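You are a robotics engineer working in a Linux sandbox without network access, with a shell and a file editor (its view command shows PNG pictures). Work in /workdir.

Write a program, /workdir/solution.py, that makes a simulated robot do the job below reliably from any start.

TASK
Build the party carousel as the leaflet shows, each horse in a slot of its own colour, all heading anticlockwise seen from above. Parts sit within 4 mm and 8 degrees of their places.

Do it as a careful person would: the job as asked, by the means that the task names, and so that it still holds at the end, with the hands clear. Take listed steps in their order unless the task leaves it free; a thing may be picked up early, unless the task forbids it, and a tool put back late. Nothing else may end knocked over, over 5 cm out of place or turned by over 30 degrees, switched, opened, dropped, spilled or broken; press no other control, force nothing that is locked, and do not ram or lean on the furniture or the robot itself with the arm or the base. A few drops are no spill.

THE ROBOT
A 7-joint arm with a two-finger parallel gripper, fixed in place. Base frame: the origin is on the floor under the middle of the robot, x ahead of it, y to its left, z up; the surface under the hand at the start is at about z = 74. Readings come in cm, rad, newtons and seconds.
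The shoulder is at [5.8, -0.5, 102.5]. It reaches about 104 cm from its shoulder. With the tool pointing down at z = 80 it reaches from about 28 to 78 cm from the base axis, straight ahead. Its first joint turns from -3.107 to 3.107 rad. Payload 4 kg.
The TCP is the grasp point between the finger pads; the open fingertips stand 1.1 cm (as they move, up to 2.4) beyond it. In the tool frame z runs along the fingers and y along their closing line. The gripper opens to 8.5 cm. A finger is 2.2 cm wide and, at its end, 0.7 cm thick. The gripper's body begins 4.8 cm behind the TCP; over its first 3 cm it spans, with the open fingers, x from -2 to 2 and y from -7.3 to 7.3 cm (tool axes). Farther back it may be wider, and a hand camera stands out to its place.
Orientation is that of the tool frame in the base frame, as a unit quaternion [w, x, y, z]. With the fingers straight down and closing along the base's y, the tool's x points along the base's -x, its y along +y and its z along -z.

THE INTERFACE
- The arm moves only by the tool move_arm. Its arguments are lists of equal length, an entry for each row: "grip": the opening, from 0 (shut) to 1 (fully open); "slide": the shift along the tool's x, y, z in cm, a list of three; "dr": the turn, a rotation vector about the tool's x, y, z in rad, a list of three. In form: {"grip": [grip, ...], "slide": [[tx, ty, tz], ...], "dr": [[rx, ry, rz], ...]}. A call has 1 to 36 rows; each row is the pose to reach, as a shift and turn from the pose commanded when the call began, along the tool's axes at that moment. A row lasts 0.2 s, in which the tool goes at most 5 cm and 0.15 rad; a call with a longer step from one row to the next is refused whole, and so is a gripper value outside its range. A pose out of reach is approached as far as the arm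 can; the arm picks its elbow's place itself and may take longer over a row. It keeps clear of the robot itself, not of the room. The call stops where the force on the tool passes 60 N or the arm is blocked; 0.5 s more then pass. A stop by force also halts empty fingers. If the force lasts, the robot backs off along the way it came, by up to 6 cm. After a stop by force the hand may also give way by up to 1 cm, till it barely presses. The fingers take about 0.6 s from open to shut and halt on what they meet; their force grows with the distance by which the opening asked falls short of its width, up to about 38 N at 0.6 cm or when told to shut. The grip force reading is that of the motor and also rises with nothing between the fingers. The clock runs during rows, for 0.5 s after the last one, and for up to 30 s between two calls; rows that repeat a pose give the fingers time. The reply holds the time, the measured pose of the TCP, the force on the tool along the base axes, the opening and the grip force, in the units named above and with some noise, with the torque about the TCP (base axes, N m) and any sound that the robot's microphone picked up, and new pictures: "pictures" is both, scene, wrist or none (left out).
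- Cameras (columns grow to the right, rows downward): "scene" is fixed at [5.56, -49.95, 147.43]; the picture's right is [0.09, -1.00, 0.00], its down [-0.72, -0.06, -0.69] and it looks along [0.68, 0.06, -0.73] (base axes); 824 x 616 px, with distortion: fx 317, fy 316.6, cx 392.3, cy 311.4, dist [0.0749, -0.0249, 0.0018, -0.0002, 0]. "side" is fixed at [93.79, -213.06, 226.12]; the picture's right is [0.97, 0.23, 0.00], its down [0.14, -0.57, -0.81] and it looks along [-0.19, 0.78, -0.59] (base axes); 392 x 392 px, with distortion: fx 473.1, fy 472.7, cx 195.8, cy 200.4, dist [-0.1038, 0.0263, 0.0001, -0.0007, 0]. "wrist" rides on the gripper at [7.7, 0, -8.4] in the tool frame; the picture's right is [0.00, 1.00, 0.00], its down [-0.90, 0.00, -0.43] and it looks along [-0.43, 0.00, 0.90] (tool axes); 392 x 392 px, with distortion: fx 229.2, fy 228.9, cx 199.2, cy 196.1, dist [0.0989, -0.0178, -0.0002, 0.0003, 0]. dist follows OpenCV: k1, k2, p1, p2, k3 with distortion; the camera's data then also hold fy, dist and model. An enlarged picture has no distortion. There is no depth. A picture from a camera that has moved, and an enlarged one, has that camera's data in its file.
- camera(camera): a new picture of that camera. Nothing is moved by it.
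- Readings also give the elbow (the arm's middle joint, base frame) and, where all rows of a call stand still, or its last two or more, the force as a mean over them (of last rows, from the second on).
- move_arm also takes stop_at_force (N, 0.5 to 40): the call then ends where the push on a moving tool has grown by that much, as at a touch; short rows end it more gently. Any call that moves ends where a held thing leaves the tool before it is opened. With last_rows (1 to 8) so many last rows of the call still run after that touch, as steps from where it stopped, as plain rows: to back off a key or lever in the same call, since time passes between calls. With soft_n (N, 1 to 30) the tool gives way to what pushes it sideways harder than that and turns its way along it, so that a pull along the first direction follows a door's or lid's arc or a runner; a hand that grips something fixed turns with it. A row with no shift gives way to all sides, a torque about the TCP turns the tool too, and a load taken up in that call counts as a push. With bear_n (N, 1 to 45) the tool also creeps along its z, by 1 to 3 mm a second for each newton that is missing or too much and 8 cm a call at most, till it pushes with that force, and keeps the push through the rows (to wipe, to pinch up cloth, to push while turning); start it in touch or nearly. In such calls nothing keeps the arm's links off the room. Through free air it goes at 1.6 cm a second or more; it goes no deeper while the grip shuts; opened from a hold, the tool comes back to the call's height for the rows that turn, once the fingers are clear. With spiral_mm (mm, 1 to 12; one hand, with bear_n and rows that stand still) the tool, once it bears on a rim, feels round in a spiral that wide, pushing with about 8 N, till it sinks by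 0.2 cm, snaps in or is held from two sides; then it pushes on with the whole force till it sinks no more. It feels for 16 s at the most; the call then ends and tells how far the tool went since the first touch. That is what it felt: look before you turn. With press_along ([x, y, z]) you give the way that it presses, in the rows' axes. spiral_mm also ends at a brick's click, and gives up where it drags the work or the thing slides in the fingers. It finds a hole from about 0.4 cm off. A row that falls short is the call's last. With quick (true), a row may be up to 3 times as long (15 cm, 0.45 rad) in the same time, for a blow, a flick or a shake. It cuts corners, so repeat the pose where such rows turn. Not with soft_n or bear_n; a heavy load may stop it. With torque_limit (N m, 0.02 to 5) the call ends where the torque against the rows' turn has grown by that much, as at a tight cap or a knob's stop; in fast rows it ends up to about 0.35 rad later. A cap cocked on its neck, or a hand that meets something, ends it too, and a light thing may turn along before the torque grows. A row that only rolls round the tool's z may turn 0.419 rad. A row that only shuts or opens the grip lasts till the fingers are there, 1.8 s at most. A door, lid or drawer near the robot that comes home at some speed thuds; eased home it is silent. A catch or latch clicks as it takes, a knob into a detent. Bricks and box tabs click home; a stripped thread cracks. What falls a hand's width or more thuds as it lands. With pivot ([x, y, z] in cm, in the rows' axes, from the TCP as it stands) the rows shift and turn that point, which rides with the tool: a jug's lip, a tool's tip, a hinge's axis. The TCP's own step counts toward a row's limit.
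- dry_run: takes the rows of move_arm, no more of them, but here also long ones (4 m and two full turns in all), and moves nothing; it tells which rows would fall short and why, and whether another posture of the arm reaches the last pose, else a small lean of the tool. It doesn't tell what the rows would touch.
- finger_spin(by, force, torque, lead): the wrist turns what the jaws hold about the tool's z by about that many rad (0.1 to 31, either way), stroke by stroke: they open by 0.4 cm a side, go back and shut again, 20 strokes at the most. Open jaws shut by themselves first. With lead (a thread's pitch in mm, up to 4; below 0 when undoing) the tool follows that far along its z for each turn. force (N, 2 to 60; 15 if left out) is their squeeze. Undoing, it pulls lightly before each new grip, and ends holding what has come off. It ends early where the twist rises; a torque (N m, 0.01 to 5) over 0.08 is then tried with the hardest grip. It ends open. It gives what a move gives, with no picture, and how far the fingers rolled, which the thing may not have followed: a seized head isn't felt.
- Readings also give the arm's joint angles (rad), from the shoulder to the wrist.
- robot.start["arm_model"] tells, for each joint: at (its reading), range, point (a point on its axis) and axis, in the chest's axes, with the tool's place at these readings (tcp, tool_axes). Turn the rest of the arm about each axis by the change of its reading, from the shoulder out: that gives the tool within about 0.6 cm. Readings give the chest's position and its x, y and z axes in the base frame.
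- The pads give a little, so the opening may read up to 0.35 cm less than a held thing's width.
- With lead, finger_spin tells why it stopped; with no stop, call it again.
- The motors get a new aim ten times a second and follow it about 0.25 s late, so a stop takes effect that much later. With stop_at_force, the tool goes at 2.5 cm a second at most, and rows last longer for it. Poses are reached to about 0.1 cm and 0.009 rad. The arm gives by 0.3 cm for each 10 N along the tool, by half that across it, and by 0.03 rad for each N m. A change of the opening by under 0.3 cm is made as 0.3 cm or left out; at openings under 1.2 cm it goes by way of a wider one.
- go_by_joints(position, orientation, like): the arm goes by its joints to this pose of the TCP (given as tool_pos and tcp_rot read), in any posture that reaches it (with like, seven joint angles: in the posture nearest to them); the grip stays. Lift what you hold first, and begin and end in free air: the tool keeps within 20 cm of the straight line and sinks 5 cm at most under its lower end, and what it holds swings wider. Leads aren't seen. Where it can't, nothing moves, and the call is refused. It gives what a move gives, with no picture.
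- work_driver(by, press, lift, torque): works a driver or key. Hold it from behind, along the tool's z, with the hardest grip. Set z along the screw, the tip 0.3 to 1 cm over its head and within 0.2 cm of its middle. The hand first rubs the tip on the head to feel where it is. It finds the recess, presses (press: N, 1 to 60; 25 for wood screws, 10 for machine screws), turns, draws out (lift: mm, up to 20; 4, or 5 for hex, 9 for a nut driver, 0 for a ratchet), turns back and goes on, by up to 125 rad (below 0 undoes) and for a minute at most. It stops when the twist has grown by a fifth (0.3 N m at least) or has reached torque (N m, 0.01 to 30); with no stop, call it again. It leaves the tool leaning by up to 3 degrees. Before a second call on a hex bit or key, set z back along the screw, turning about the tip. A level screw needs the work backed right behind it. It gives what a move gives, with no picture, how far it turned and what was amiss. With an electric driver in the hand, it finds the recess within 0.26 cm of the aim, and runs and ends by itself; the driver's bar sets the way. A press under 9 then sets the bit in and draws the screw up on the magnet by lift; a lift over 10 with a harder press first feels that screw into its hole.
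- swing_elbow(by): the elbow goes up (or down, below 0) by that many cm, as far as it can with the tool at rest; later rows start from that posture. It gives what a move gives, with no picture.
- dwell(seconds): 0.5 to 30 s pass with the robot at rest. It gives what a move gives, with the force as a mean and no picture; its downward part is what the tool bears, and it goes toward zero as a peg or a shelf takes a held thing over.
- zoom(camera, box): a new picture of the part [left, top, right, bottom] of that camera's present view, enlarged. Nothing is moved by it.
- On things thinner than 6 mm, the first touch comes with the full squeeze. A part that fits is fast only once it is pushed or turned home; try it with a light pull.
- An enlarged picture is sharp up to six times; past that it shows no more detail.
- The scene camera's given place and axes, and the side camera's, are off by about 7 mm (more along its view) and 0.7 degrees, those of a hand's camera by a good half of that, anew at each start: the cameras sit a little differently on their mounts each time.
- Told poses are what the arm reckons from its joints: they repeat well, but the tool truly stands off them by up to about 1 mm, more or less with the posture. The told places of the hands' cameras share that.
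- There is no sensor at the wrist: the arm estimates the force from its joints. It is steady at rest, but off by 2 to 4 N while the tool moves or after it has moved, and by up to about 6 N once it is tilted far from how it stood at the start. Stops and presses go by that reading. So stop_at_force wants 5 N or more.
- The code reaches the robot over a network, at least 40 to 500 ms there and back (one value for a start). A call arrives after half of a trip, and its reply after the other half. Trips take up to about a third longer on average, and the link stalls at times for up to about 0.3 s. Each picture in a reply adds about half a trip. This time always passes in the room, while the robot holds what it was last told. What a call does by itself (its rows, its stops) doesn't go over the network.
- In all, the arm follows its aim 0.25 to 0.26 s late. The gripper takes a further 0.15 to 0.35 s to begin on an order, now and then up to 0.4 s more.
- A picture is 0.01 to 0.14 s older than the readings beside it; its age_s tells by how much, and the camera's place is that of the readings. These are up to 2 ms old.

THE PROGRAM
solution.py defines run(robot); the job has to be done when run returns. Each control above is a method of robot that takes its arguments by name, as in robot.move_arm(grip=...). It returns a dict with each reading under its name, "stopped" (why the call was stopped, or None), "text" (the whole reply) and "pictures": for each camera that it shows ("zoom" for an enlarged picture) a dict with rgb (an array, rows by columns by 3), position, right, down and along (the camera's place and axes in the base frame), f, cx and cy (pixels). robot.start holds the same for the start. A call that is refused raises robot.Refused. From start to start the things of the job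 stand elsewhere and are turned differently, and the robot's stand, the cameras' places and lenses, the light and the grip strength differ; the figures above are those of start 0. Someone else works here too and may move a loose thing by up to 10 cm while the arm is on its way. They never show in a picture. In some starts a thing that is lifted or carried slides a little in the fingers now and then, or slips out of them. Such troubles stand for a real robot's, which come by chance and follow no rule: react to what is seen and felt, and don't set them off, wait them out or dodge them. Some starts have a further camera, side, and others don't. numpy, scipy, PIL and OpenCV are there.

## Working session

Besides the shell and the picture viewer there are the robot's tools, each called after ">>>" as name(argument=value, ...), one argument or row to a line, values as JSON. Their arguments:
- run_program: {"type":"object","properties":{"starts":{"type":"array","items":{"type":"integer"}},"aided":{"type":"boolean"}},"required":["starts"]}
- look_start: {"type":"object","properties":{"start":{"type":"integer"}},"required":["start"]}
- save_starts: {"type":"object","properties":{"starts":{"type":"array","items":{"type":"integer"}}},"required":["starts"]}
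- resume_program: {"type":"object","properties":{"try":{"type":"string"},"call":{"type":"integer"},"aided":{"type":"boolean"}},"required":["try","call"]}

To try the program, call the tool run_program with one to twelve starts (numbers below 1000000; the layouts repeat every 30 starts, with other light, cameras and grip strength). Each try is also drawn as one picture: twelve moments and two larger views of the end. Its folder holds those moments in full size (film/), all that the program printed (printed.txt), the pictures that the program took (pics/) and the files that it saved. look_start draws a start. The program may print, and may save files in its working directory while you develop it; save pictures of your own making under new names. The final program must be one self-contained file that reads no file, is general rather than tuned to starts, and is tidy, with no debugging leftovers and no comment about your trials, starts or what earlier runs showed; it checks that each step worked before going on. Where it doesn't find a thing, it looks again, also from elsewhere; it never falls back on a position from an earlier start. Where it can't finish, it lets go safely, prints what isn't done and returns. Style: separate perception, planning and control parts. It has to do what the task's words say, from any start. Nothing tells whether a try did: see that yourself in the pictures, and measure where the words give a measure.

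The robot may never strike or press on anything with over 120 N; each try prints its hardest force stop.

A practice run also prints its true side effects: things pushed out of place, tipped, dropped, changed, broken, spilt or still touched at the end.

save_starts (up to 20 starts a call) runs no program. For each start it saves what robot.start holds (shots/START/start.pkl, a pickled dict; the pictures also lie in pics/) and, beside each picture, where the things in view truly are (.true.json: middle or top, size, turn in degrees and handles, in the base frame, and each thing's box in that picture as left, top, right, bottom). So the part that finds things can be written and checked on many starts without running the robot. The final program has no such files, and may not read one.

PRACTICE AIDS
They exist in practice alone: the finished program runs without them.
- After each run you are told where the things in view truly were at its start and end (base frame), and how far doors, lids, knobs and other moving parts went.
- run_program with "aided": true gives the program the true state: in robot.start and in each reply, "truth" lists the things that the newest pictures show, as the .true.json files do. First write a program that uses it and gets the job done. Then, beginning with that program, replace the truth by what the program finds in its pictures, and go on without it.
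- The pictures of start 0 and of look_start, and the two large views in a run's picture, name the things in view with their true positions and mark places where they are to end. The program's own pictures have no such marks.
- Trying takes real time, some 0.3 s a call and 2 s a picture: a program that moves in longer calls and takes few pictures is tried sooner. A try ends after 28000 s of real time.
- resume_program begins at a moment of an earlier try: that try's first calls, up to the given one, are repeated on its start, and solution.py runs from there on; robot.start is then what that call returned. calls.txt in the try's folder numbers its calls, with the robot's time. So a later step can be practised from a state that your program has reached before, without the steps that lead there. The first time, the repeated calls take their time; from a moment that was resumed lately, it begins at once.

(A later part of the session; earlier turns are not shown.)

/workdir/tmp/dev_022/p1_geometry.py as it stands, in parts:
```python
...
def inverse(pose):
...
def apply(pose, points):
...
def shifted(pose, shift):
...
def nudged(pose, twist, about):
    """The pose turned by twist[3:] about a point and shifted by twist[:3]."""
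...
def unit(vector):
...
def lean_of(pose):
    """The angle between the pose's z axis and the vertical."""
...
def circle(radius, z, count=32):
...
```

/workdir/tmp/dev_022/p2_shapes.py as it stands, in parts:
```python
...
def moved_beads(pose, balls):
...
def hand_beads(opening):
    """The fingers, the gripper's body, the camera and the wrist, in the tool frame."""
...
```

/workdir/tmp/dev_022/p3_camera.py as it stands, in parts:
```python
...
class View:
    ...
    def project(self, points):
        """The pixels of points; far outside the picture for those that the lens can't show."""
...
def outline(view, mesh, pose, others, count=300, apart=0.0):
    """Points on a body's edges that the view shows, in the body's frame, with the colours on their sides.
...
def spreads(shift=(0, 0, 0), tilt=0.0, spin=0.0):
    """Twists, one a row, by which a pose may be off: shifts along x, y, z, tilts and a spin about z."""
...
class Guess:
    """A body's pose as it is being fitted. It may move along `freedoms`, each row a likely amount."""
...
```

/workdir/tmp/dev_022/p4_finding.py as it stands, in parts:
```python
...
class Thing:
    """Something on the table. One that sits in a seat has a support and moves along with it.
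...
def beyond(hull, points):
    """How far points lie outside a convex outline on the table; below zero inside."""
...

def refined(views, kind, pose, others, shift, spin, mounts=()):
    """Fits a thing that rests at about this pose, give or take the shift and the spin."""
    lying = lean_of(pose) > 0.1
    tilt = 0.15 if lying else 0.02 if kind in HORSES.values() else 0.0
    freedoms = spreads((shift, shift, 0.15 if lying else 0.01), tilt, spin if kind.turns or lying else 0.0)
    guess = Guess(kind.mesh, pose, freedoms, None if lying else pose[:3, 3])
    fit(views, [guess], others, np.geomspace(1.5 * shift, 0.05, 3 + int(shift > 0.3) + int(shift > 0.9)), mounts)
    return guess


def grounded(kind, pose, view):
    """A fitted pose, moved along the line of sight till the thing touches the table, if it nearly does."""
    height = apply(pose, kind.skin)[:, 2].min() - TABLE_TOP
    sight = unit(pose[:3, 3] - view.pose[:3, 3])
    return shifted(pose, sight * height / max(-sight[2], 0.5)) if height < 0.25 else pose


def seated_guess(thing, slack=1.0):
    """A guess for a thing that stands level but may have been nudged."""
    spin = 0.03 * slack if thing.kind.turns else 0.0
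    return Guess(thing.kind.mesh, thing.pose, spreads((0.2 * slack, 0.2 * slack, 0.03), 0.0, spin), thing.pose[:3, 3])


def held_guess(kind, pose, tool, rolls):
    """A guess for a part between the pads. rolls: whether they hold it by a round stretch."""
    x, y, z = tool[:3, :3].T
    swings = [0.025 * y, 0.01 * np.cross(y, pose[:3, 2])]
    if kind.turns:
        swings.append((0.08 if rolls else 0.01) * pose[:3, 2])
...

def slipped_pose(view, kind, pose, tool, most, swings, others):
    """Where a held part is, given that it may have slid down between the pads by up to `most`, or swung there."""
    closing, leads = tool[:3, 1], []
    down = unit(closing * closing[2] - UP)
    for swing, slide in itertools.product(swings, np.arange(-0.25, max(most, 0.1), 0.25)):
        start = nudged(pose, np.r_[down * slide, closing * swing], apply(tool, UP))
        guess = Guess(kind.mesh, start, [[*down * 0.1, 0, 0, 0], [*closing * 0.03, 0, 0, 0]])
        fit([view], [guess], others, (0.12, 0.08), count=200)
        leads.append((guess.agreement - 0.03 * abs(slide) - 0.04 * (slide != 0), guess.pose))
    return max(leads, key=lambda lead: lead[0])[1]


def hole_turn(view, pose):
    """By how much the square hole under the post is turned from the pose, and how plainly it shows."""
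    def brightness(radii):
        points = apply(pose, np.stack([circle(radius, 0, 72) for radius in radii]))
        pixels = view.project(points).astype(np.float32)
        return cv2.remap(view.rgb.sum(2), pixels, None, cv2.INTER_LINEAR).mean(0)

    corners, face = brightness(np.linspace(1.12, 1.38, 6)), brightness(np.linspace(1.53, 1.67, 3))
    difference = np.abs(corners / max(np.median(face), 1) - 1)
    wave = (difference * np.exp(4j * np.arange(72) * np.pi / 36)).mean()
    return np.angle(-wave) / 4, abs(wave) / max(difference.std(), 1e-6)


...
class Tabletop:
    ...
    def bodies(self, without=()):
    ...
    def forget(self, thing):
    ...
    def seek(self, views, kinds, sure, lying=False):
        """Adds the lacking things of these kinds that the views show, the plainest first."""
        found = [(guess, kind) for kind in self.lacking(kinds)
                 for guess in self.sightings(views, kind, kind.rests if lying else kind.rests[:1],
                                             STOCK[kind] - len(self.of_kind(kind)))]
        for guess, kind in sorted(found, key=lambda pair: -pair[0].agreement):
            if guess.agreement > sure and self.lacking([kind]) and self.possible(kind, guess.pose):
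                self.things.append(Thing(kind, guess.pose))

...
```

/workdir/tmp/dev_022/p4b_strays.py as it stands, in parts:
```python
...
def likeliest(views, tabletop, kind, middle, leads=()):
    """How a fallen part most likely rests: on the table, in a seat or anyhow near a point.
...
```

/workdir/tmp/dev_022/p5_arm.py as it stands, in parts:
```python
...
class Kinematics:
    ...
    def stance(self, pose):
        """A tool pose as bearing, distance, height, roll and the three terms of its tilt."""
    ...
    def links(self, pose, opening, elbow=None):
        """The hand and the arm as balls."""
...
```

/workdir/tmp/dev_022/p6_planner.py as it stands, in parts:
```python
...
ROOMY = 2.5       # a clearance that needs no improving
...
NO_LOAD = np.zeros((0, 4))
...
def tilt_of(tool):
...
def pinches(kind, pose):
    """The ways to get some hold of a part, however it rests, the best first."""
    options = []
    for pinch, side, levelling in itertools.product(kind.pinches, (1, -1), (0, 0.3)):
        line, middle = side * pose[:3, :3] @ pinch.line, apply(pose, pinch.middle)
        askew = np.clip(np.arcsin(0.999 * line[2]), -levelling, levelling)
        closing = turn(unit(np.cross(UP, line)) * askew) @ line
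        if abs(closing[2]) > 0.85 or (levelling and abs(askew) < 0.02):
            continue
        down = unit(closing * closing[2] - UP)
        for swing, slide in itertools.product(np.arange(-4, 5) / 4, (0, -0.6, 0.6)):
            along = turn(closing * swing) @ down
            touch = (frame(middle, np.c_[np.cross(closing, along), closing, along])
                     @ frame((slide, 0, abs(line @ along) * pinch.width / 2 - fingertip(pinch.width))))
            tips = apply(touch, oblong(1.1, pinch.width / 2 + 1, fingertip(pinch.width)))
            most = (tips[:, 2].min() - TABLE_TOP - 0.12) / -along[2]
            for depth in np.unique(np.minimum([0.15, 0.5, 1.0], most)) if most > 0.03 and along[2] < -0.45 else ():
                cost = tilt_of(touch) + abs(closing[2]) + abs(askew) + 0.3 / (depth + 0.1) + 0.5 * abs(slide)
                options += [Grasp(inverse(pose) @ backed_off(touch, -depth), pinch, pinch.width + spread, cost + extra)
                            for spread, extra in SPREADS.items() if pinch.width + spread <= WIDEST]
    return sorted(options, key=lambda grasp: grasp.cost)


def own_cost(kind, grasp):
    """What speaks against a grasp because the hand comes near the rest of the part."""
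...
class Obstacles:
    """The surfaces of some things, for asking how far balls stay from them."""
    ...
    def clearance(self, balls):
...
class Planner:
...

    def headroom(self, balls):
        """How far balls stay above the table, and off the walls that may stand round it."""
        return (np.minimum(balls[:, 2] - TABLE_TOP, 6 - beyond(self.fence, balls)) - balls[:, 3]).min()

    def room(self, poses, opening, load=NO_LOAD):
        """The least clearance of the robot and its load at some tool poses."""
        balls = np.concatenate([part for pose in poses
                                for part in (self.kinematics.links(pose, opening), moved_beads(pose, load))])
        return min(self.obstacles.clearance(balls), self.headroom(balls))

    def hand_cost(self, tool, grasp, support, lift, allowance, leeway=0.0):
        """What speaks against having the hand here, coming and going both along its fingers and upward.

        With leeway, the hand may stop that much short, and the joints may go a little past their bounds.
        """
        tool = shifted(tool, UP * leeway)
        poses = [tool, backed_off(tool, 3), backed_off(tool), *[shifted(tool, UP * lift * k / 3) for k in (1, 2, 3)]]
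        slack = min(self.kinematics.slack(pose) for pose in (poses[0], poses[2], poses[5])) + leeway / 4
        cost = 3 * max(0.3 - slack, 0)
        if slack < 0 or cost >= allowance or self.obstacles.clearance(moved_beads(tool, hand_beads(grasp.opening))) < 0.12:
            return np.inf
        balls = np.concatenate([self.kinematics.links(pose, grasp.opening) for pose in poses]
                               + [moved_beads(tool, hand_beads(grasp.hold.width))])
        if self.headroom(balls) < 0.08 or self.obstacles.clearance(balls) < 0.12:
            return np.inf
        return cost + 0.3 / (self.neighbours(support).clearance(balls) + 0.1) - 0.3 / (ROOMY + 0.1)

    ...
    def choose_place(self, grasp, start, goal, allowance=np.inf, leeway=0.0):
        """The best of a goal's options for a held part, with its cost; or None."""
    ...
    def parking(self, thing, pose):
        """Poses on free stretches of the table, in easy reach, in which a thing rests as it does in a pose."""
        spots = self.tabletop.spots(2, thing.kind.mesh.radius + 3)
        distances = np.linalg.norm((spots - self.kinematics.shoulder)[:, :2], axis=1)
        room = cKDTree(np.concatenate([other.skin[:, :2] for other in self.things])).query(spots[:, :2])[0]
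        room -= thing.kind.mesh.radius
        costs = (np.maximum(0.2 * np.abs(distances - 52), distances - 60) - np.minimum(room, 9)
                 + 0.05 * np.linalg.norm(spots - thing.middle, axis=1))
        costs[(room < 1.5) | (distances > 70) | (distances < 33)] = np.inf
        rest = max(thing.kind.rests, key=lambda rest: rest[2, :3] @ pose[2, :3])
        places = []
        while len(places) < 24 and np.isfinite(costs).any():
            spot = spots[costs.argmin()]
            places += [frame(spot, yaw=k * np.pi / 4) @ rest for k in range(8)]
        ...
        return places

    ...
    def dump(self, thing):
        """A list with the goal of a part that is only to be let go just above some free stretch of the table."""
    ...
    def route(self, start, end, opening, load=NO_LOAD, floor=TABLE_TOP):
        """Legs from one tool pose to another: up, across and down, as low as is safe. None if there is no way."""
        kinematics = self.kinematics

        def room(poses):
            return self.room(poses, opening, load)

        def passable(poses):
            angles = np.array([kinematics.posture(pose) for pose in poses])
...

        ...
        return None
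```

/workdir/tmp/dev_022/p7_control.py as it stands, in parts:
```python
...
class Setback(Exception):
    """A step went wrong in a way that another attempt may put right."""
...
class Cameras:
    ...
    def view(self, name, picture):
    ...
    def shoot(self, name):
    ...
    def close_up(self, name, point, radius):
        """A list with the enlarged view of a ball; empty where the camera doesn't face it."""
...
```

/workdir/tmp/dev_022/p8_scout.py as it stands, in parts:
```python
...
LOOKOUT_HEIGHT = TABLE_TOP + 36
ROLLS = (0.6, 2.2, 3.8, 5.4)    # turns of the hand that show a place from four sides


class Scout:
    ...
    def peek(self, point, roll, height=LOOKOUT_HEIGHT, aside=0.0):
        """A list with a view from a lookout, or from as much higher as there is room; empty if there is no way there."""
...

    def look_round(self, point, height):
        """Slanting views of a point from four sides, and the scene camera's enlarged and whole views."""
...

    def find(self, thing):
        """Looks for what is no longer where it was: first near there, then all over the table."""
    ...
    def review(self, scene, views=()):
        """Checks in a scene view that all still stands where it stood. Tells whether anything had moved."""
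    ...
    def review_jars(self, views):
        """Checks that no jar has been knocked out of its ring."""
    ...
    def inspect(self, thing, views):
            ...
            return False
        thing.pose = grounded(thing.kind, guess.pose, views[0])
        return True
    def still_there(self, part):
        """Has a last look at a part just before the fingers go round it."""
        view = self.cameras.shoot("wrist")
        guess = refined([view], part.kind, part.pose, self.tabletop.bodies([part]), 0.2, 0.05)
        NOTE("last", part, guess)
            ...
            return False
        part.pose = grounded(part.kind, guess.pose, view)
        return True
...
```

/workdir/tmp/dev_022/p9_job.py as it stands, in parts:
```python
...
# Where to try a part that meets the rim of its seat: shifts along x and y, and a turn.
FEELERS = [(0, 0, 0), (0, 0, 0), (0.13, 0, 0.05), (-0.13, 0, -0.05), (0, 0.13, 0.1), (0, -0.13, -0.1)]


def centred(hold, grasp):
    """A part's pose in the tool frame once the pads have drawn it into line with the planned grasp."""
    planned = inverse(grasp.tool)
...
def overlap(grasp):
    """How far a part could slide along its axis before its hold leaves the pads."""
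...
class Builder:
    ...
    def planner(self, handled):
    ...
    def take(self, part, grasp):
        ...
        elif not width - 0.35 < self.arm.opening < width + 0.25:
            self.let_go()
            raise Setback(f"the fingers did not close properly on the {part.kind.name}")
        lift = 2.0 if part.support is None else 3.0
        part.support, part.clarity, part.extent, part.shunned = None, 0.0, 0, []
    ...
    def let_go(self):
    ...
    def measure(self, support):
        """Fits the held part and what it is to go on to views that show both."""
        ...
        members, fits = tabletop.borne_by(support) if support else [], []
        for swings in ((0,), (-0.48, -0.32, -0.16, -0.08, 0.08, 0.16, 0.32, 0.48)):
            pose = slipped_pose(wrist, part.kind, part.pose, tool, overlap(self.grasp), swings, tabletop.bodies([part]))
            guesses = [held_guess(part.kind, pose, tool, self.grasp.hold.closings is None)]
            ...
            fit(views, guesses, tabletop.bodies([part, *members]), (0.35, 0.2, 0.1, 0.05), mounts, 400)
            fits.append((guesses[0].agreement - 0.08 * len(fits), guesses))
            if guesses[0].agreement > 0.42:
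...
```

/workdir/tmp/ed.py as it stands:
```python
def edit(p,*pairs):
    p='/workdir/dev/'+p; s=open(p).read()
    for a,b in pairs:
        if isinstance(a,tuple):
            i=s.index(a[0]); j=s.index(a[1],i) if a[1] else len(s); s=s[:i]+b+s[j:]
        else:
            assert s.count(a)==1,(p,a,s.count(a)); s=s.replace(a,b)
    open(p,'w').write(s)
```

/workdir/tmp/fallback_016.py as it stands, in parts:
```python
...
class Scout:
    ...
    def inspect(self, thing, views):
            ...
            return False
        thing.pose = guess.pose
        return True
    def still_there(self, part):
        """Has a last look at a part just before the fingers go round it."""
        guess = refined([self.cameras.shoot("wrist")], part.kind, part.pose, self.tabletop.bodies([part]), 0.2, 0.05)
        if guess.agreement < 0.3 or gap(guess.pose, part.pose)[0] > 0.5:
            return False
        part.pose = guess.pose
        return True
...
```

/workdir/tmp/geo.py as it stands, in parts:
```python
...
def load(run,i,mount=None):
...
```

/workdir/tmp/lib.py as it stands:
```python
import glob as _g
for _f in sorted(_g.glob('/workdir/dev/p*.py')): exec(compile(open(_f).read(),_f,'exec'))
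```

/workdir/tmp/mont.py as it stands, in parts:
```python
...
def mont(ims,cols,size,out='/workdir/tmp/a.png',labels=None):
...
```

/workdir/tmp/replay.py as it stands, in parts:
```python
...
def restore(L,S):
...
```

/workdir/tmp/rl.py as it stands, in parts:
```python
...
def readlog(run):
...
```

View /workdir/tmp/a.png

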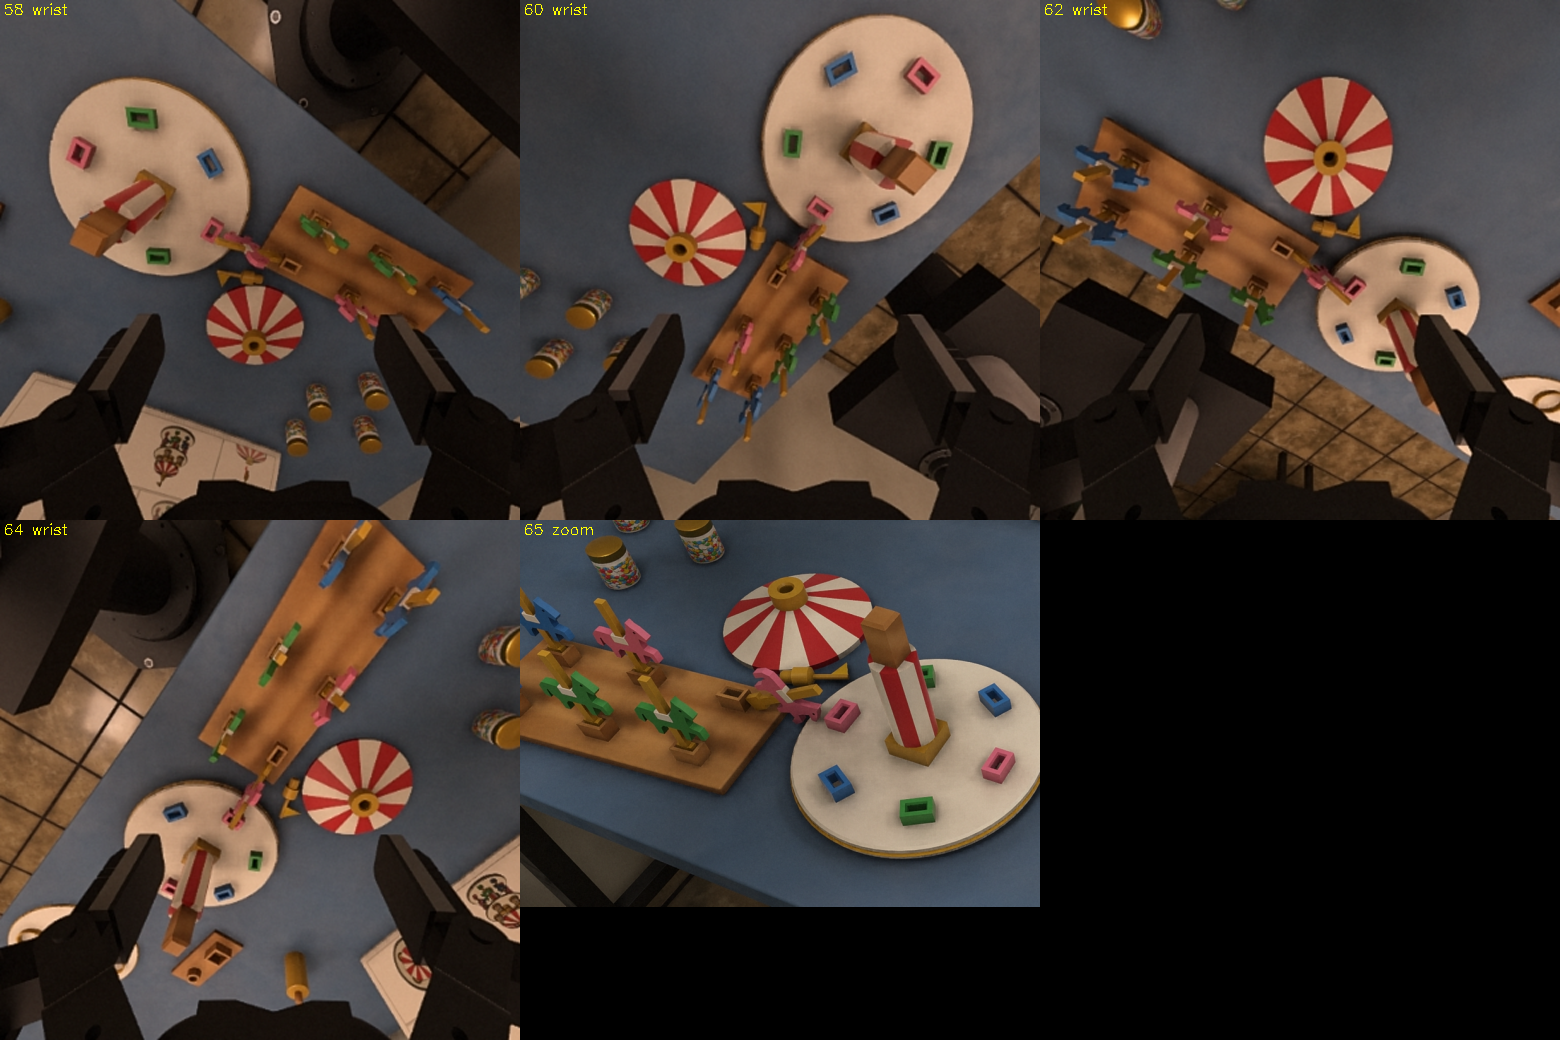

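```bash
cd /workdir/tmp; cat > e1.py <<'EOF'
from ed import edit
edit('p4_finding.py',
 (('def refined(','def seated_guess('),'''def refined(views, kind, pose, others, shift, spin, mounts=()):
    """Fits a thing that rests at about this pose, give or take the shift and the spin.

    It takes more than one view to tell how high and how slanted a thing lies.
    """
    if lean_of(pose) < 0.1:
        freedoms = spreads((shift, shift, 0.01), 0.02 * (kind in HORSES.values()), spin * (kind.turns > 0))
        guess = Guess(kind.mesh, pose, freedoms, pose[:3, 3])
    elif len(views) > 1:
        guess = Guess(kind.mesh, pose, spreads((shift, shift, 0.15), 0.15, spin))
    else:
        rolling = [[0, 0, 0, *0.15 * pose[:3, 2]]] * (kind is COLUMN)
        guess = Guess(kind.mesh, pose, [*spreads((shift, shift, 0), 0, spin), *rolling])
    fit(views, [guess], others, np.geomspace(1.5 * shift, 0.05, 3 + int(shift > 0.3) + int(shift > 0.9)), mounts)
    return guess


def settled(kind, pose):
    """A fitted pose, made exact if the thing seems simply to stand or lie on the table."""
    up = pose[2, :3]
    levels = [rest[2, :3] for rest in kind.rests] if kind.turns == 1 else [UP, unit(up * [1, 1, 0])]
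    level = max(levels, key=lambda level: level @ up)
    flat = nudged(pose, np.r_[0, 0, 0, np.cross(pose[:3, :3] @ level, UP)], apply(pose, UP * kind.core[0]))
    height = apply(flat, kind.skin)[:, 2].min() - TABLE_TOP
    return shifted(flat, -UP * height) if level @ up > np.cos(0.11) and -0.6 < height < 0.3 else pose


'''),
 ("self.things.append(Thing(kind, guess.pose))","self.things.append(Thing(kind, settled(kind, guess.pose)))"))
edit('p8_scout.py',
 ("ROLLS = (0.6, 2.2, 3.8, 5.4)    # turns of the hand that show a place from four sides\n",
  "ROLLS = (0.6, 2.2, 3.8, 5.4)    # turns of the hand that show a place from four sides\nOTHER_ROLLS = (1.4, 3.0, 4.6, 5.9)\n"),
 (("    def look_round(","    def find(self"),'''    def look_round(self, point, height, rolls):
        """Slanting views of a point from several sides, and the scene camera's enlarged and whole views."""
        rolls = sorted(rolls, reverse=bool(self.kinematics.stance(self.arm.aim)[3] > np.pi))
        views = [view for roll in rolls for view in self.peek(point, roll, point[2] + height, 8)]
        return views + self.cameras.close_up("scene", point, 0.7 * height) + [self.cameras.shoot("scene")]

    def track_down(self, part):
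        """Looks for a part that may rest anyhow: round one place after another, then closely where it seems to be."""
        tabletop, below = self.tabletop, np.array([*part.middle[:2], TABLE_TOP])
        spots = sorted(tabletop.spots(28, 4), key=lambda spot: np.linalg.norm(spot - below))
        sides = itertools.cycle([(ROLLS, OTHER_ROLLS), (OTHER_ROLLS, ROLLS)])
        for place, (far_rolls, near_rolls) in zip([below, below, *spots], sides):
            views = self.look_round(place, 27, far_rolls)
            if place is below:
                self.review(views[-1], views[:-1])
                self.review_jars(views)
            sure, pose = likeliest(views, tabletop, part.kind, place)
            NOTE("lead", part, sure, pose)
            if sure > (0.1 if place is below else 0.2):
                middle = apply(pose, part.kind.mesh.centre)
                sure, pose = likeliest(self.look_round(middle, 16, near_rolls), tabletop, part.kind, middle, [pose])
                NOTE("stray", part, sure, pose)
                if sure > 0.33:
                    stray = Thing(part.kind, settled(part.kind, pose), handled=True)
                    stray.shunned = part.shunned
                    tabletop.things.append(stray)
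                    return

'''),
 ("thing.pose = grounded(thing.kind, guess.pose, views[0])","thing.pose = guess.pose"),
 ('''        view = self.cameras.shoot("wrist")
        guess = refined([view], part.kind,''','''        guess = refined([self.cameras.shoot("wrist")], part.kind,'''),
 ("part.pose = grounded(part.kind, guess.pose, view)","part.pose = guess.pose"))
edit('p6_planner.py',
 (("    def headroom(","    def hand_cost("),'''    def headroom(self, balls, give=0.0):
        """How far balls stay above the table and, with some give, off the walls that may stand round it."""
        return (np.minimum(balls[:, 2] - TABLE_TOP, 6 + give - beyond(self.fence, balls)) - balls[:, 3]).min()

    def balls(self, poses, opening, load=NO_LOAD):
        return np.concatenate([part for pose in poses
                               for part in (self.kinematics.links(pose, opening), moved_beads(pose, load))])

    def room(self, poses, opening, load=NO_LOAD, give=0.0):
        """The least clearance of the robot and its load at some tool poses."""
        balls = self.balls(poses, opening, load)
        return min(self.obstacles.clearance(balls), self.headroom(balls, give))

'''),
 ('''        balls = np.concatenate([self.kinematics.links(pose, grasp.opening) for pose in poses]
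                               + [moved_beads(tool, hand_beads(grasp.hold.width))])
''','''        balls = np.concatenate([self.balls(poses, grasp.opening), moved_beads(tool, hand_beads(grasp.hold.width))])
'''),
 ('''        kinematics = self.kinematics

        def room(poses):
            return self.room(poses, opening, load)
''','''        kinematics = self.kinematics
        off_walls = self.headroom(self.balls([start, end], opening, load) + [0, 0, 100, 0])

        def room(poses):
            return self.room(poses, opening, load, give=max(ROOMY + 0.5 - off_walls, 0))
'''),
 ('''                 + 0.05 * np.linalg.norm(spots - thing.middle, axis=1))''',
  '''                 + 0.05 * np.linalg.norm(spots - thing.middle, axis=1) + 0.4 * np.maximum(beyond(self.fence, spots), -20))'''))
edit('p9_job.py',
 ('''            self.let_go()
            raise Setback(f"the fingers did not close''','''            self.let_go()
            self.tabletop.forget(part)
            raise Setback(f"the fingers did not close'''))
EOF
python3 e1.py; sed -i 's/^        return min(self.obstacles.clearance(balls), self.headroom(balls))//' /dev/null
cat > nw.py <<'EOF'
from replay import *
np.set_printoptions(precision=2,suppress=True,linewidth=200)
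for run in sys.argv[1:]:
    L=readlog(run); S=pickle.load(open('noway_%s_0.pkl'%run,'rb')); B=restore(L,S); P=B.planner(None); K=B.kinematics
    r=P.route(S['aim'],S['to'],S['grip'],floor=93); print(r and [(leg[-1][:3,3],P.room(leg,S['grip'])) for leg in r])
EOF
OMP_NUM_THREADS=1 python3 nw.py 022_start110 022_start112
cat > d1.py <<'EOF'
from replay import *
from collections import Counter
np.set_printoptions(precision=2,suppress=True,linewidth=200)
def state(run,name):
    L=readlog(run); d=glob.glob('/workdir/runs/%s*'%run)[0]; S=pickle.load(open(glob.glob(d+'/state_%s*'%name)[0],'rb')); B=restore(L,S)
    for t,h in zip(B.tabletop.things,S['handled']): t.handled=h
    return L,S,B
if __name__=='__main__':
    L,S,B=state(*sys.argv[1:3]); W=B.tabletop; part=W.things[-1]; kind=part.kind; P=B.planner(part); print(kind.name,part.middle)
    D=P.dump(part); C=Counter(); best={}
    for g in pinches(kind,part.pose):
        tool=part.pose@g.tool; key=(g.hold.width,tuple(g.hold.middle))
        balls=np.concatenate([moved_beads(tool,hand_beads(o)) for o in (g.opening,g.hold.width)])
        cl=P.obstacles.clearance(balls)
        r='hand' if P.hand_cost(tool,g,None,4,9)==np.inf else 'own' if own_cost(kind,g)==np.inf else 'ok' if D and P.choose_place(g,tool,D[0]) else 'place'
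        C[key,r]+=1
        if cl>best.get(key,(-9,))[0]: best[key]=(cl,tool,balls)
    print(dict(C))
    for k,(cl,tool,balls) in best.items():
        print(k,round(cl,2),round(tilt_of(tool),2),{t.kind.name:round(c,2) for t in P.things if (c:=Obstacles([t.skin]).clearance(balls))<0.5})
EOF
OMP_NUM_THREADS=1 python3 d1.py 022_start111 253_fetch; python3 rl.py 022_start111 244 253 3 520 wrist,zoom
```

```text
[(array([35.28, 40.88, 93.  ]), np.float64(0.7156468151799267)), (array([44.55, 41.  , 93.  ]), np.float64(0.7156468151799267)), (array([44.55, 41.  , 92.28]), np.float64(2.5))]
[(array([13.72, 64.41, 93.  ]), np.float64(-0.5540201939604614)), (array([10.06, 59.98, 93.  ]), np.float64(-0.5540201939604614)), (array([10.06, 59.98, 83.67]), np.float64(0.15468286400658826))]
blue horse [31.42 38.66 75.29]
{((1.4, (0, 0, 0.8)), 'hand'): 390, ((5.8, (-0.05, 0, 4)), 'hand'): 390, ((0.74, (0, 0, 8.4)), 'hand'): 402, ((2.87, (-1.6, 0, 4.27)), 'hand'): 390, ((4.7, (1.5, 0, 5.27)), 'hand'): 390}
(1.4, (0, 0, 0.8)) -0.09 0.25 {'canopy': np.float64(-0.09)}
(5.8, (-0.05, 0, 4)) -0.02 0.5 {'canopy': np.float64(-0.02), 'rack': np.float64(0.08)}
(0.74, (0, 0, 8.4)) 0.11 0.0 {'rack': np.float64(0.11)}
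(2.87, (-1.6, 0, 4.27)) 0.03 0.5 {'canopy': np.float64(0.03)}
(4.7, (1.5, 0, 5.27)) -0.11 0.25 {'canopy': np.float64(0.26), 'rack': np.float64(-0.11)}
5sed: couldn't edit /dev/null: not a regular file
```

View /workdir/tmp/a.png

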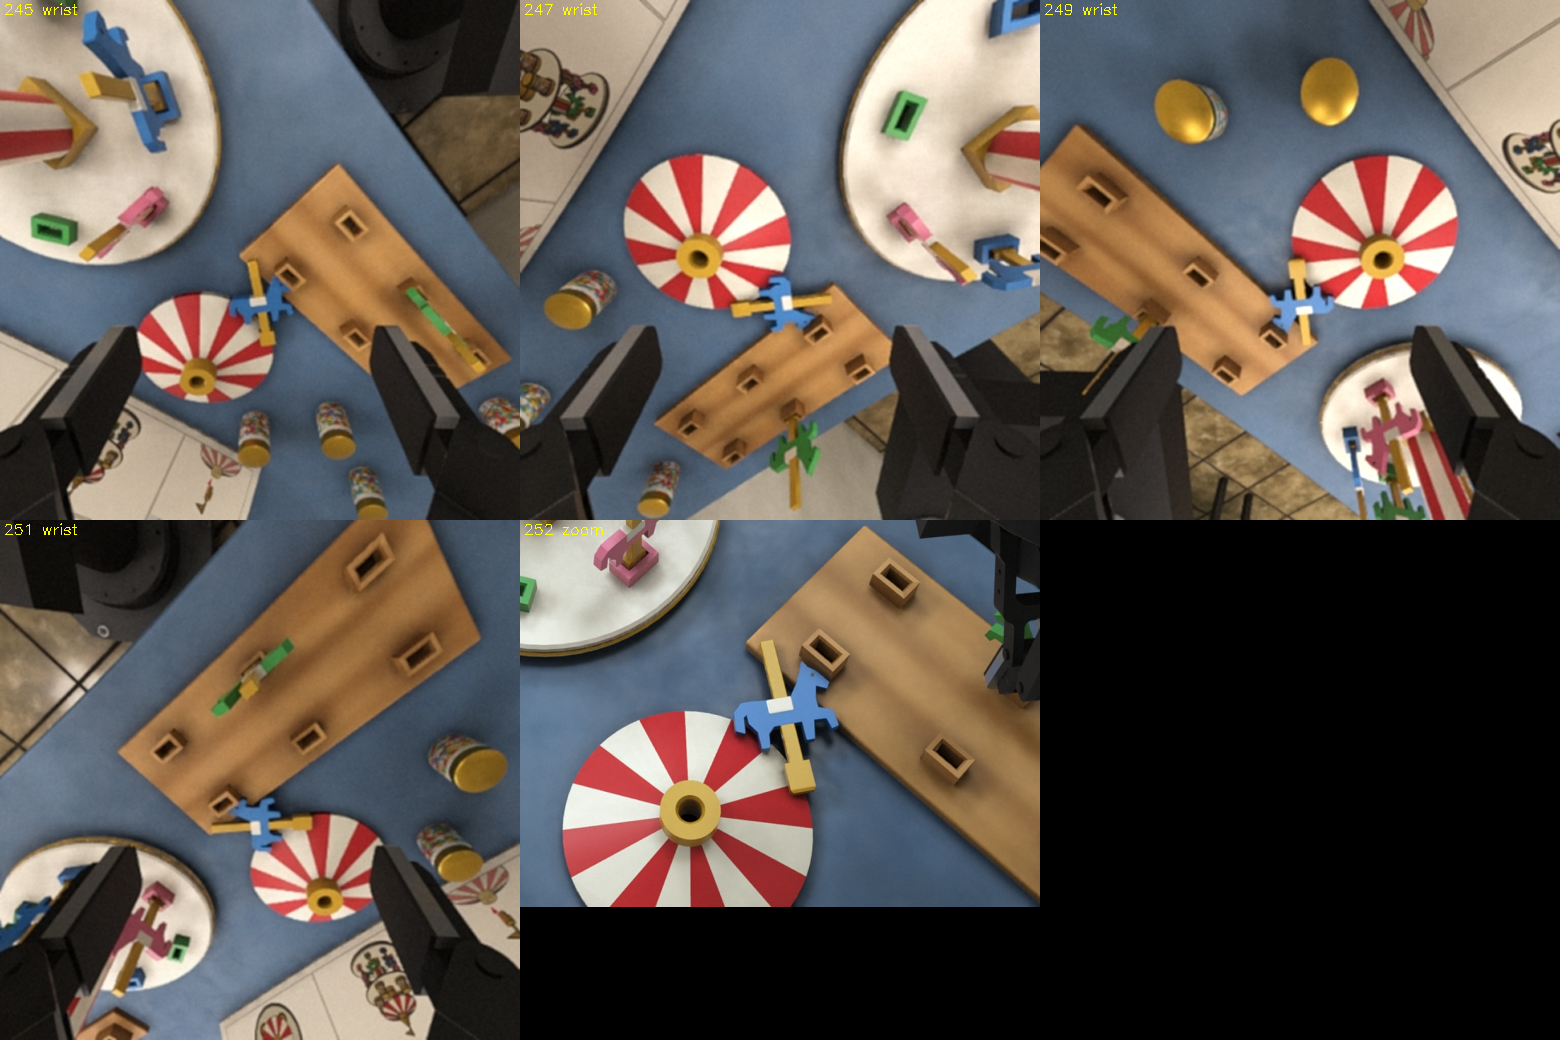

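```bash
cd /workdir/tmp; python3 - <<'EOF'
from ed import edit
edit('p6_planner.py',("np.minimum([0.15, 0.5, 1.0], most)","np.minimum([0, 0.15, 0.5, 1.0], most)"))
EOF
OMP_NUM_THREADS=1 python3 d1.py 022_start111 253_fetch; grep -n "^#\(2[0-9]\|3[0-9]\|4[0-9]\|5[0-4]\) " ../runs/022_start111/notes.txt | cut -c1-210; python3 rl.py 022_start111 25 32 2 700 wrist,zoom
```

```text
blue horse [31.42 38.66 75.29]
{((1.4, (0, 0, 0.8)), 'hand'): 528, ((5.8, (-0.05, 0, 4)), 'hand'): 528, ((0.74, (0, 0, 8.4)), 'hand'): 540, ((2.87, (-1.6, 0, 4.27)), 'hand'): 522, ((4.7, (1.5, 0, 5.27)), 'hand'): 528, ((2.87, (-1.6, 0, 4.27)), 'own'): 6, ((0.74, (0, 0, 8.4)), 'own'): 4, ((0.74, (0, 0, 8.4)), 'ok'): 8}
(1.4, (0, 0, 0.8)) 0.01 0.25 {'canopy': np.float64(0.01)}
(5.8, (-0.05, 0, 4)) 0.06 0.0 {'canopy': np.float64(0.06), 'rack': np.float64(0.3)}
(0.74, (0, 0, 8.4)) 0.22 0.25 {'rack': np.float64(0.22)}
(2.87, (-1.6, 0, 4.27)) 0.14 0.25 {'canopy': np.float64(0.14), 'rack': np.float64(0.37)}
(4.7, (1.5, 0, 5.27)) -0.08 1.0 {'canopy': np.float64(-0.0), 'rack': np.float64(-0.08)}
4:#22 t70 c19 last column <0.84 n156 [-0.    0.02  0.    0.    0.   -0.01]>
5:#24 t76 c19 grip column 2.00 [69.18 31.37 74.  ][ 0.  0. -1.] [68.96 31.38 87.18][179.6  -1.6  11.8]
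6:#28 t82 c20 measure column <0.12 n333 [ 0.    0.05 -0.04  0.2   0.18  0.16]> <0.68 n461 [ 0.04  0.03  0.01  0.    0.   -0.01]> [-0.05  0.1  -1.05] 0.32
7:#28 t82 c20 PRINT  Setback: the column could not be made out in the hand.
8:#31 t90 c21 measure column <0.46 n431 [-0.2  -0.01 -0.07  0.59 -2.4  -0.09]> [-0.58  0.15 -2.02] 2.26
9:#34 t92 c21 measure column <0.44 n427 [-0.08 -0.   -0.11  0.08  0.    0.08]> [-0.08  0.02 -0.08] 0.12
10:#37 t94 c22 measure column <0.71 n423 [-0.07  0.01 -0.08 -0.11 -0.11  0.09]> [-0.04 -0.01 -0.26] 0.18
11:#41 t98 c22 before column [ 74. -14.  74.][0. 0. 0.] [ 73.99 -14.01  74.2 ][ 0.2 -0.1  0.1]
12:#42 t100 c22 STOP  stopped in row 7: the force on the tool changed by as much as was asked; the commanded pos [-0.1  0.8  2.1]
13:#42 t100 c22 after column [ 74. -14.  74.][0. 0. 0.] [ 73.99 -14.01  74.03][0.2 0.  0.1]
14:#45 t104 c22 inspect column <0.79 n156 [-0.07 -0.03  0.    0.    0.    0.33]>
15:#47 t106 c22 inspect column <0.81 n157 [-0.01  0.02  0.    0.    0.    0.04]>
16:#50 t108 c22 last column <0.80 n158 [-0.03 -0.02  0.    0.    0.   -0.07]>
17:#52 t113 c22 grip column 2.00 [ 73.89 -14.03  74.  ][0.  0.  0.3] [ 73.67 -14.03  87.18][-179.6   -0.5  -11.8]
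18:#54 t118 c22 STOP  stopped in row 8: the held thing left the tool; the commanded pose is now the measured one [1.  1.  0.6]
19:#54 t118 c22 dropped column [71.59 -6.06 82.98][-0.2 -0.1  6.9] 0.00
20:#54 t118 c22 PRINT  Setback: the column slipped out of the fingers.
4
```

View /workdir/tmp/a.png

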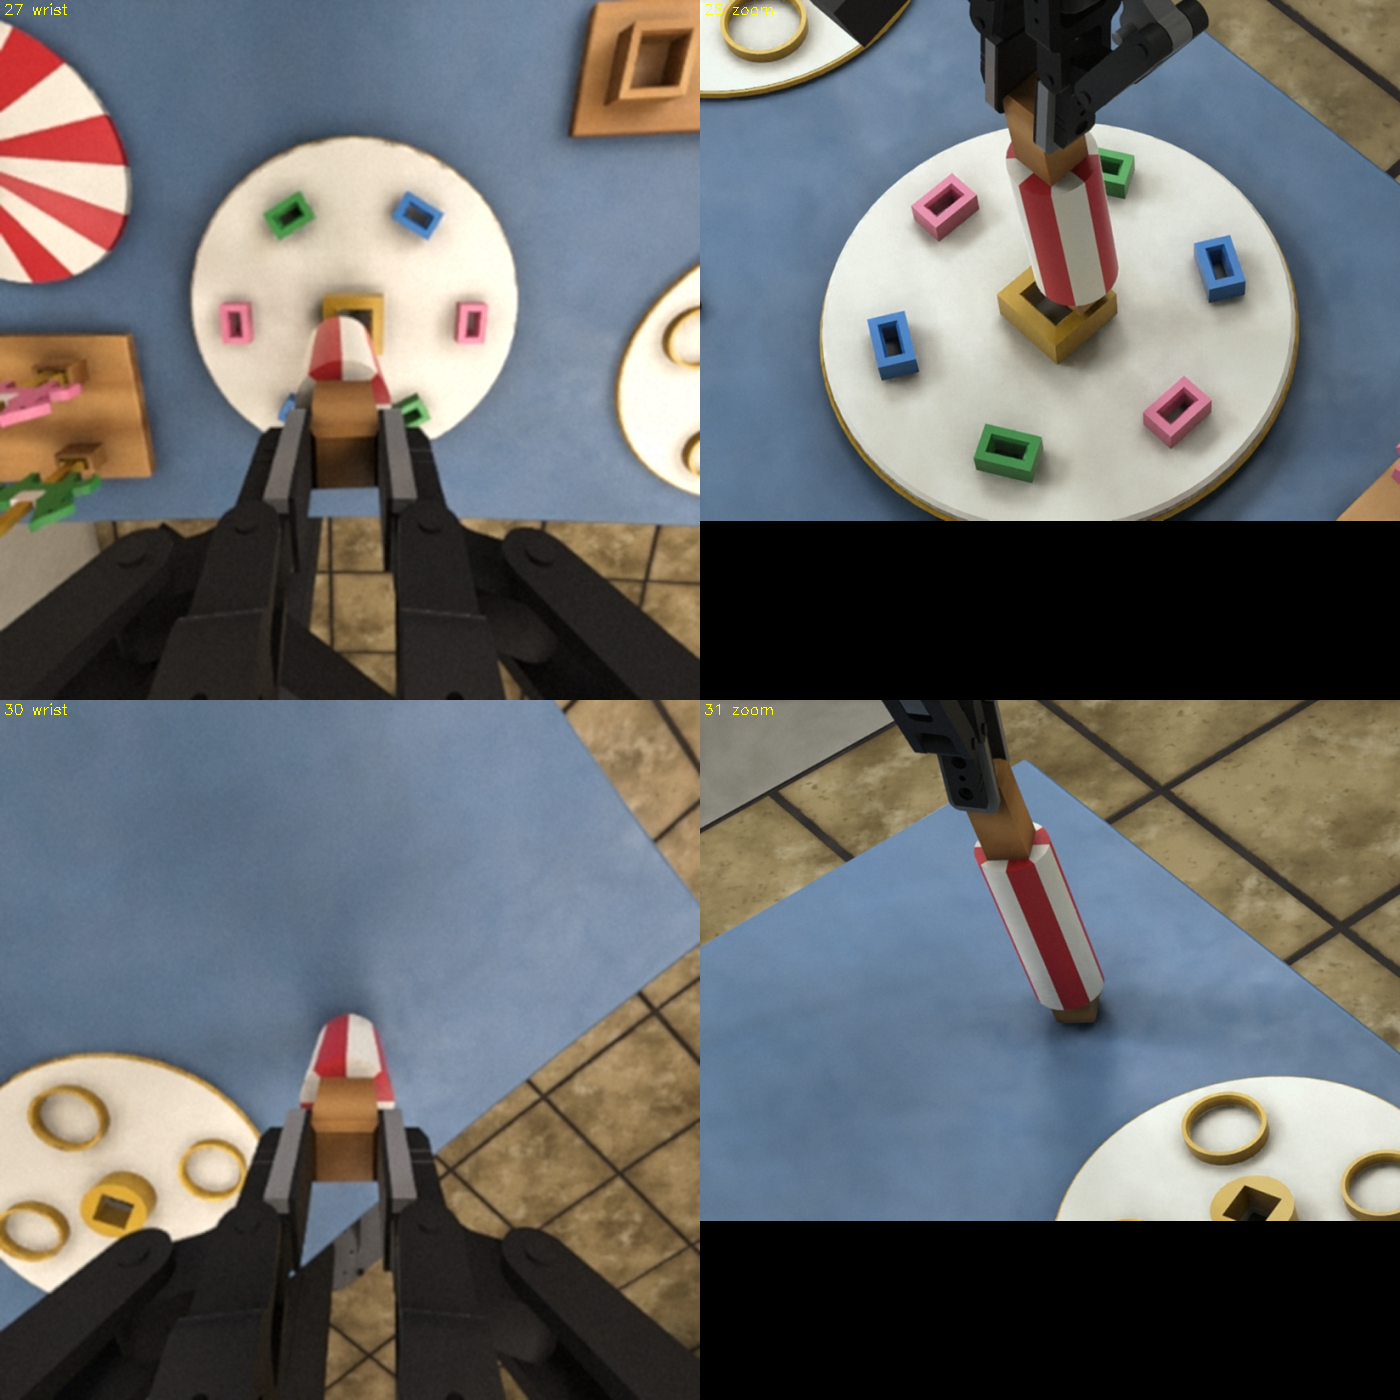

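```bash
cd /workdir/tmp; cat > d2.py <<'EOF'
from d1 import *
import harness
L,S,B=state('022_start111','28_setback'); B.arm.robot.n=26
B.arm.reading=[l[2] for l in L[:27] if 'tool_pos' in l[2]][-1]
lib.NOTE=lambda t,th,*a:print(t,*map(harness.fmt,a))
print(overlap(B.grasp))
wr=B.cameras.view('wrist',L[27][2]['pictures']['wrist']); part=B.held; tool=B.arm.pose; closing=tool[:3,1]; down=unit(closing*closing[2]-UP)
for sw,reach in ((0,(0.12,0.08)),(0.025,(0.2,0.08))):
  out=[]
  for slide in np.arange(-0.25,2.9,0.25):
    start=nudged(part.pose,np.r_[down*slide,0,0,0],apply(tool,UP))
    g=Guess(part.kind.mesh,start,[[*down*0.1,0,0,0],[*closing*0.03,0,0,0],[0,0,0,*closing*(sw+1e-6)]],apply(tool,UP)); fit([wr],[g],B.tabletop.bodies([part]),reach,count=200); out.append('%.2f:%.2f'%(slide,g.agreement))
  print(' '.join(out))
try: B.measure(B.tabletop.things[0])
except Setback as e: print(e)
EOF
OMP_NUM_THREADS=1 python3 d2.py
```

```text
2.3
-0.25:0.04 0.00:0.07 0.25:0.04 0.50:0.05 0.75:0.02 1.00:0.15 1.25:0.15 1.50:0.05 1.75:0.11 2.00:0.04 2.25:0.06 2.50:0.05 2.75:0.02
-0.25:0.03 0.00:0.09 0.25:0.05 0.50:0.04 0.75:0.05 1.00:0.20 1.25:0.18 1.50:0.03 1.75:0.11 2.00:0.03 2.25:0.06 2.50:0.04 2.75:0.02
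measure <0.12 n333 [ 0.    0.05 -0.04  0.2   0.18  0.16]> <0.68 n461 [ 0.04  0.03  0.01  0.    0.   -0.01]> [-0.05  0.1  -1.05] 0.32
the column could not be made out in the hand
```

```bash
cd /workdir/tmp; cat >> d2.py <<'EOF'
res=[]
V=[wr,B.cameras.view('scene',L[28][2]['pictures']['zoom'])]; part.pose=tool@inverse(B.grasp.tool)
for slide in np.arange(0,3.3,0.25):
  for sw in (-0.08,-0.04,0,0.04,0.08):
    start=nudged(part.pose,np.r_[down*slide,closing*sw],apply(tool,UP))
    g=held_guess(part.kind,start,tool,False); fit(V,[g],B.tabletop.bodies([part]),(0.35,0.2,0.1,0.05),count=300); res.append((g.agreement,slide,sw,g))
res.sort(key=lambda r:-r[0])
for a,sl,sw,g in res[:6]: print('%.2f'%a,sl,sw,harness.fmt(inverse(part.pose)@g.pose))
ims=[]
for v in V:
    im=cv2.resize(v.rgb[...,::-1].astype(np.uint8),None,fx=3,fy=3,interpolation=cv2.INTER_CUBIC); g=res[0][3]
    ln=outline(v,g.mesh,g.pose,[],600)
    for p in v.project(apply(g.pose,ln.points)): cv2.circle(im,tuple(np.rint((p+.5)*3-.5).astype(int).tolist()),1,(0,255,0),-1)
    c=(v.project(apply(g.pose,g.mesh.centre))*3).astype(int); ims.append(np.ascontiguousarray(im[max(c[1]-450,0):c[1]+450,max(c[0]-450,0):c[0]+450]))
mont(ims,2,800)
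EOF
OMP_NUM_THREADS=1 python3 d2.py | tail -6
```

```text
0.56 1.75 -0.04 [-0.95  0.38 -1.82][1.3 3.4 0.4]
0.56 2.0 -0.04 [-0.98  0.35 -1.95][1.2 3.5 0.3]
0.55 2.0 -0.08 [-1.08  0.21 -1.94][0.6 3.9 0.3]
0.55 2.25 -0.08 [-0.87  0.52 -2.05][1.9 2.9 0.2]
0.55 1.75 0 [-0.94  0.38 -1.83][1.3 3.3 0.4]
0.54 1.75 -0.08 [-1.    0.32 -1.82][1.  3.7 0.3]
```

View /workdir/tmp/a.png

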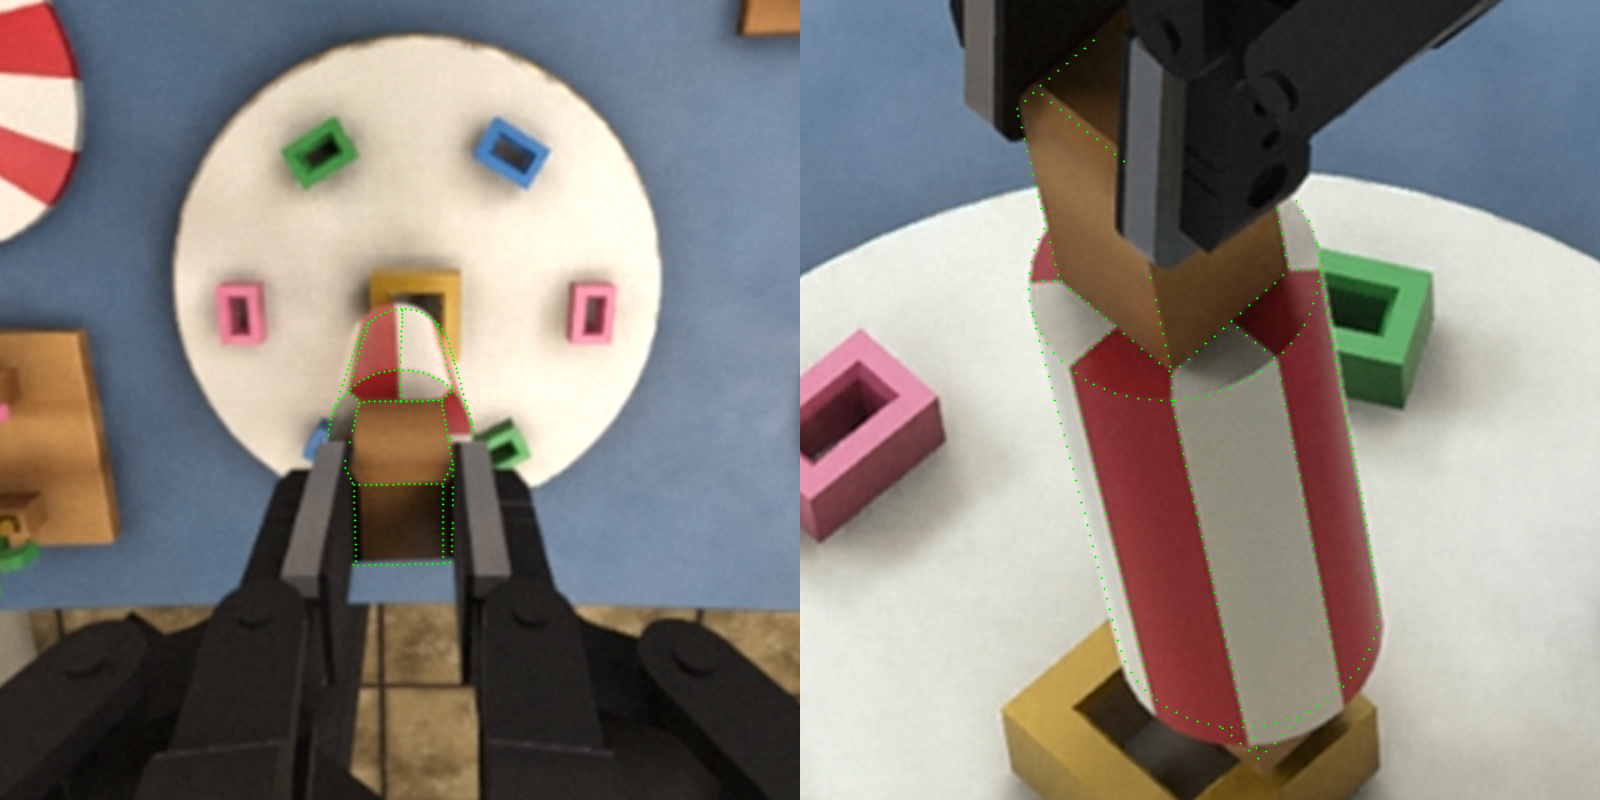

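```bash
cd /workdir/tmp; cat > e2.py <<'EOF'
from ed import edit
edit('p4_finding.py',
 (('def slipped_pose(','def hole_turn('),'''def slipped_pose(views, kind, pose, tool, most, swings, others):
    """Where a held part is, given that it may have slid down between the pads by up to `most`, or swung there."""
    closing, leads = tool[:3, 1], []
    down = unit(closing * closing[2] - UP)
    for swing, slide in itertools.product(swings, np.arange(-0.25, max(most, 0.1), 0.25)):
        start = nudged(pose, np.r_[down * slide, closing * swing], apply(tool, UP))
        if len(views) > 1:
            guess, reaches = held_guess(kind, start, tool, False), (0.35, 0.2, 0.08)
        else:
            guess, reaches = Guess(kind.mesh, start, [[*down * 0.1, 0, 0, 0], [*closing * 0.03, 0, 0, 0]]), (0.12, 0.08)
        fit(views, [guess], others, reaches, count=200)
        leads.append((guess.agreement - 0.03 * abs(slide) - 0.04 * (slide != 0), guess.pose))
    return max(leads, key=lambda lead: lead[0])[1]


'''))
edit('p9_job.py',
 ('''        for swings in ((0,), (-0.48, -0.32, -0.16, -0.08, 0.08, 0.16, 0.32, 0.48)):
            pose = slipped_pose(wrist, part.kind,''','''        for used, swings in (([wrist], [0]), ([wrist], SWINGS), (views, [-0.05, 0.05])):
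            pose = slipped_pose(used, part.kind,'''),
 ("0.08 * len(fits), guesses","0.08 * bool(fits), guesses"),
 ("FEELERS = [(0, 0, 0), (0, 0, 0), (0.13, 0, 0.05), (-0.13, 0, -0.05), (0, 0.13, 0.1), (0, -0.13, -0.1)]\n",
  "FEELERS = [(0, 0, 0), (0, 0, 0), (0.13, 0, 0.05), (-0.13, 0, -0.05), (0, 0.13, 0.1), (0, -0.13, -0.1)]\n\n# By how much a part may have swung between the pads.\nSWINGS = [-0.48, -0.32, -0.16, -0.08, 0.08, 0.16, 0.32, 0.48]\n"))
EOF
python3 e2.py; head -5 d2.py > d3.py; sed -i 's/^print(overlap.*//' d3.py; cat >> d3.py <<'EOF'
import time; t=time.time(); B.measure(B.tabletop.things[0]); print(time.time()-t)
EOF
OMP_NUM_THREADS=1 python3 d3.py
```

```text
measure <0.58 n327 [-0.01 -0.03  0.03  1.32  0.16  0.02]> <0.70 n467 [0.04 0.04 0.01 0.   0.   0.  ]> [-0.94 -0.17 -1.81] 3.50
1.893428087234497
```

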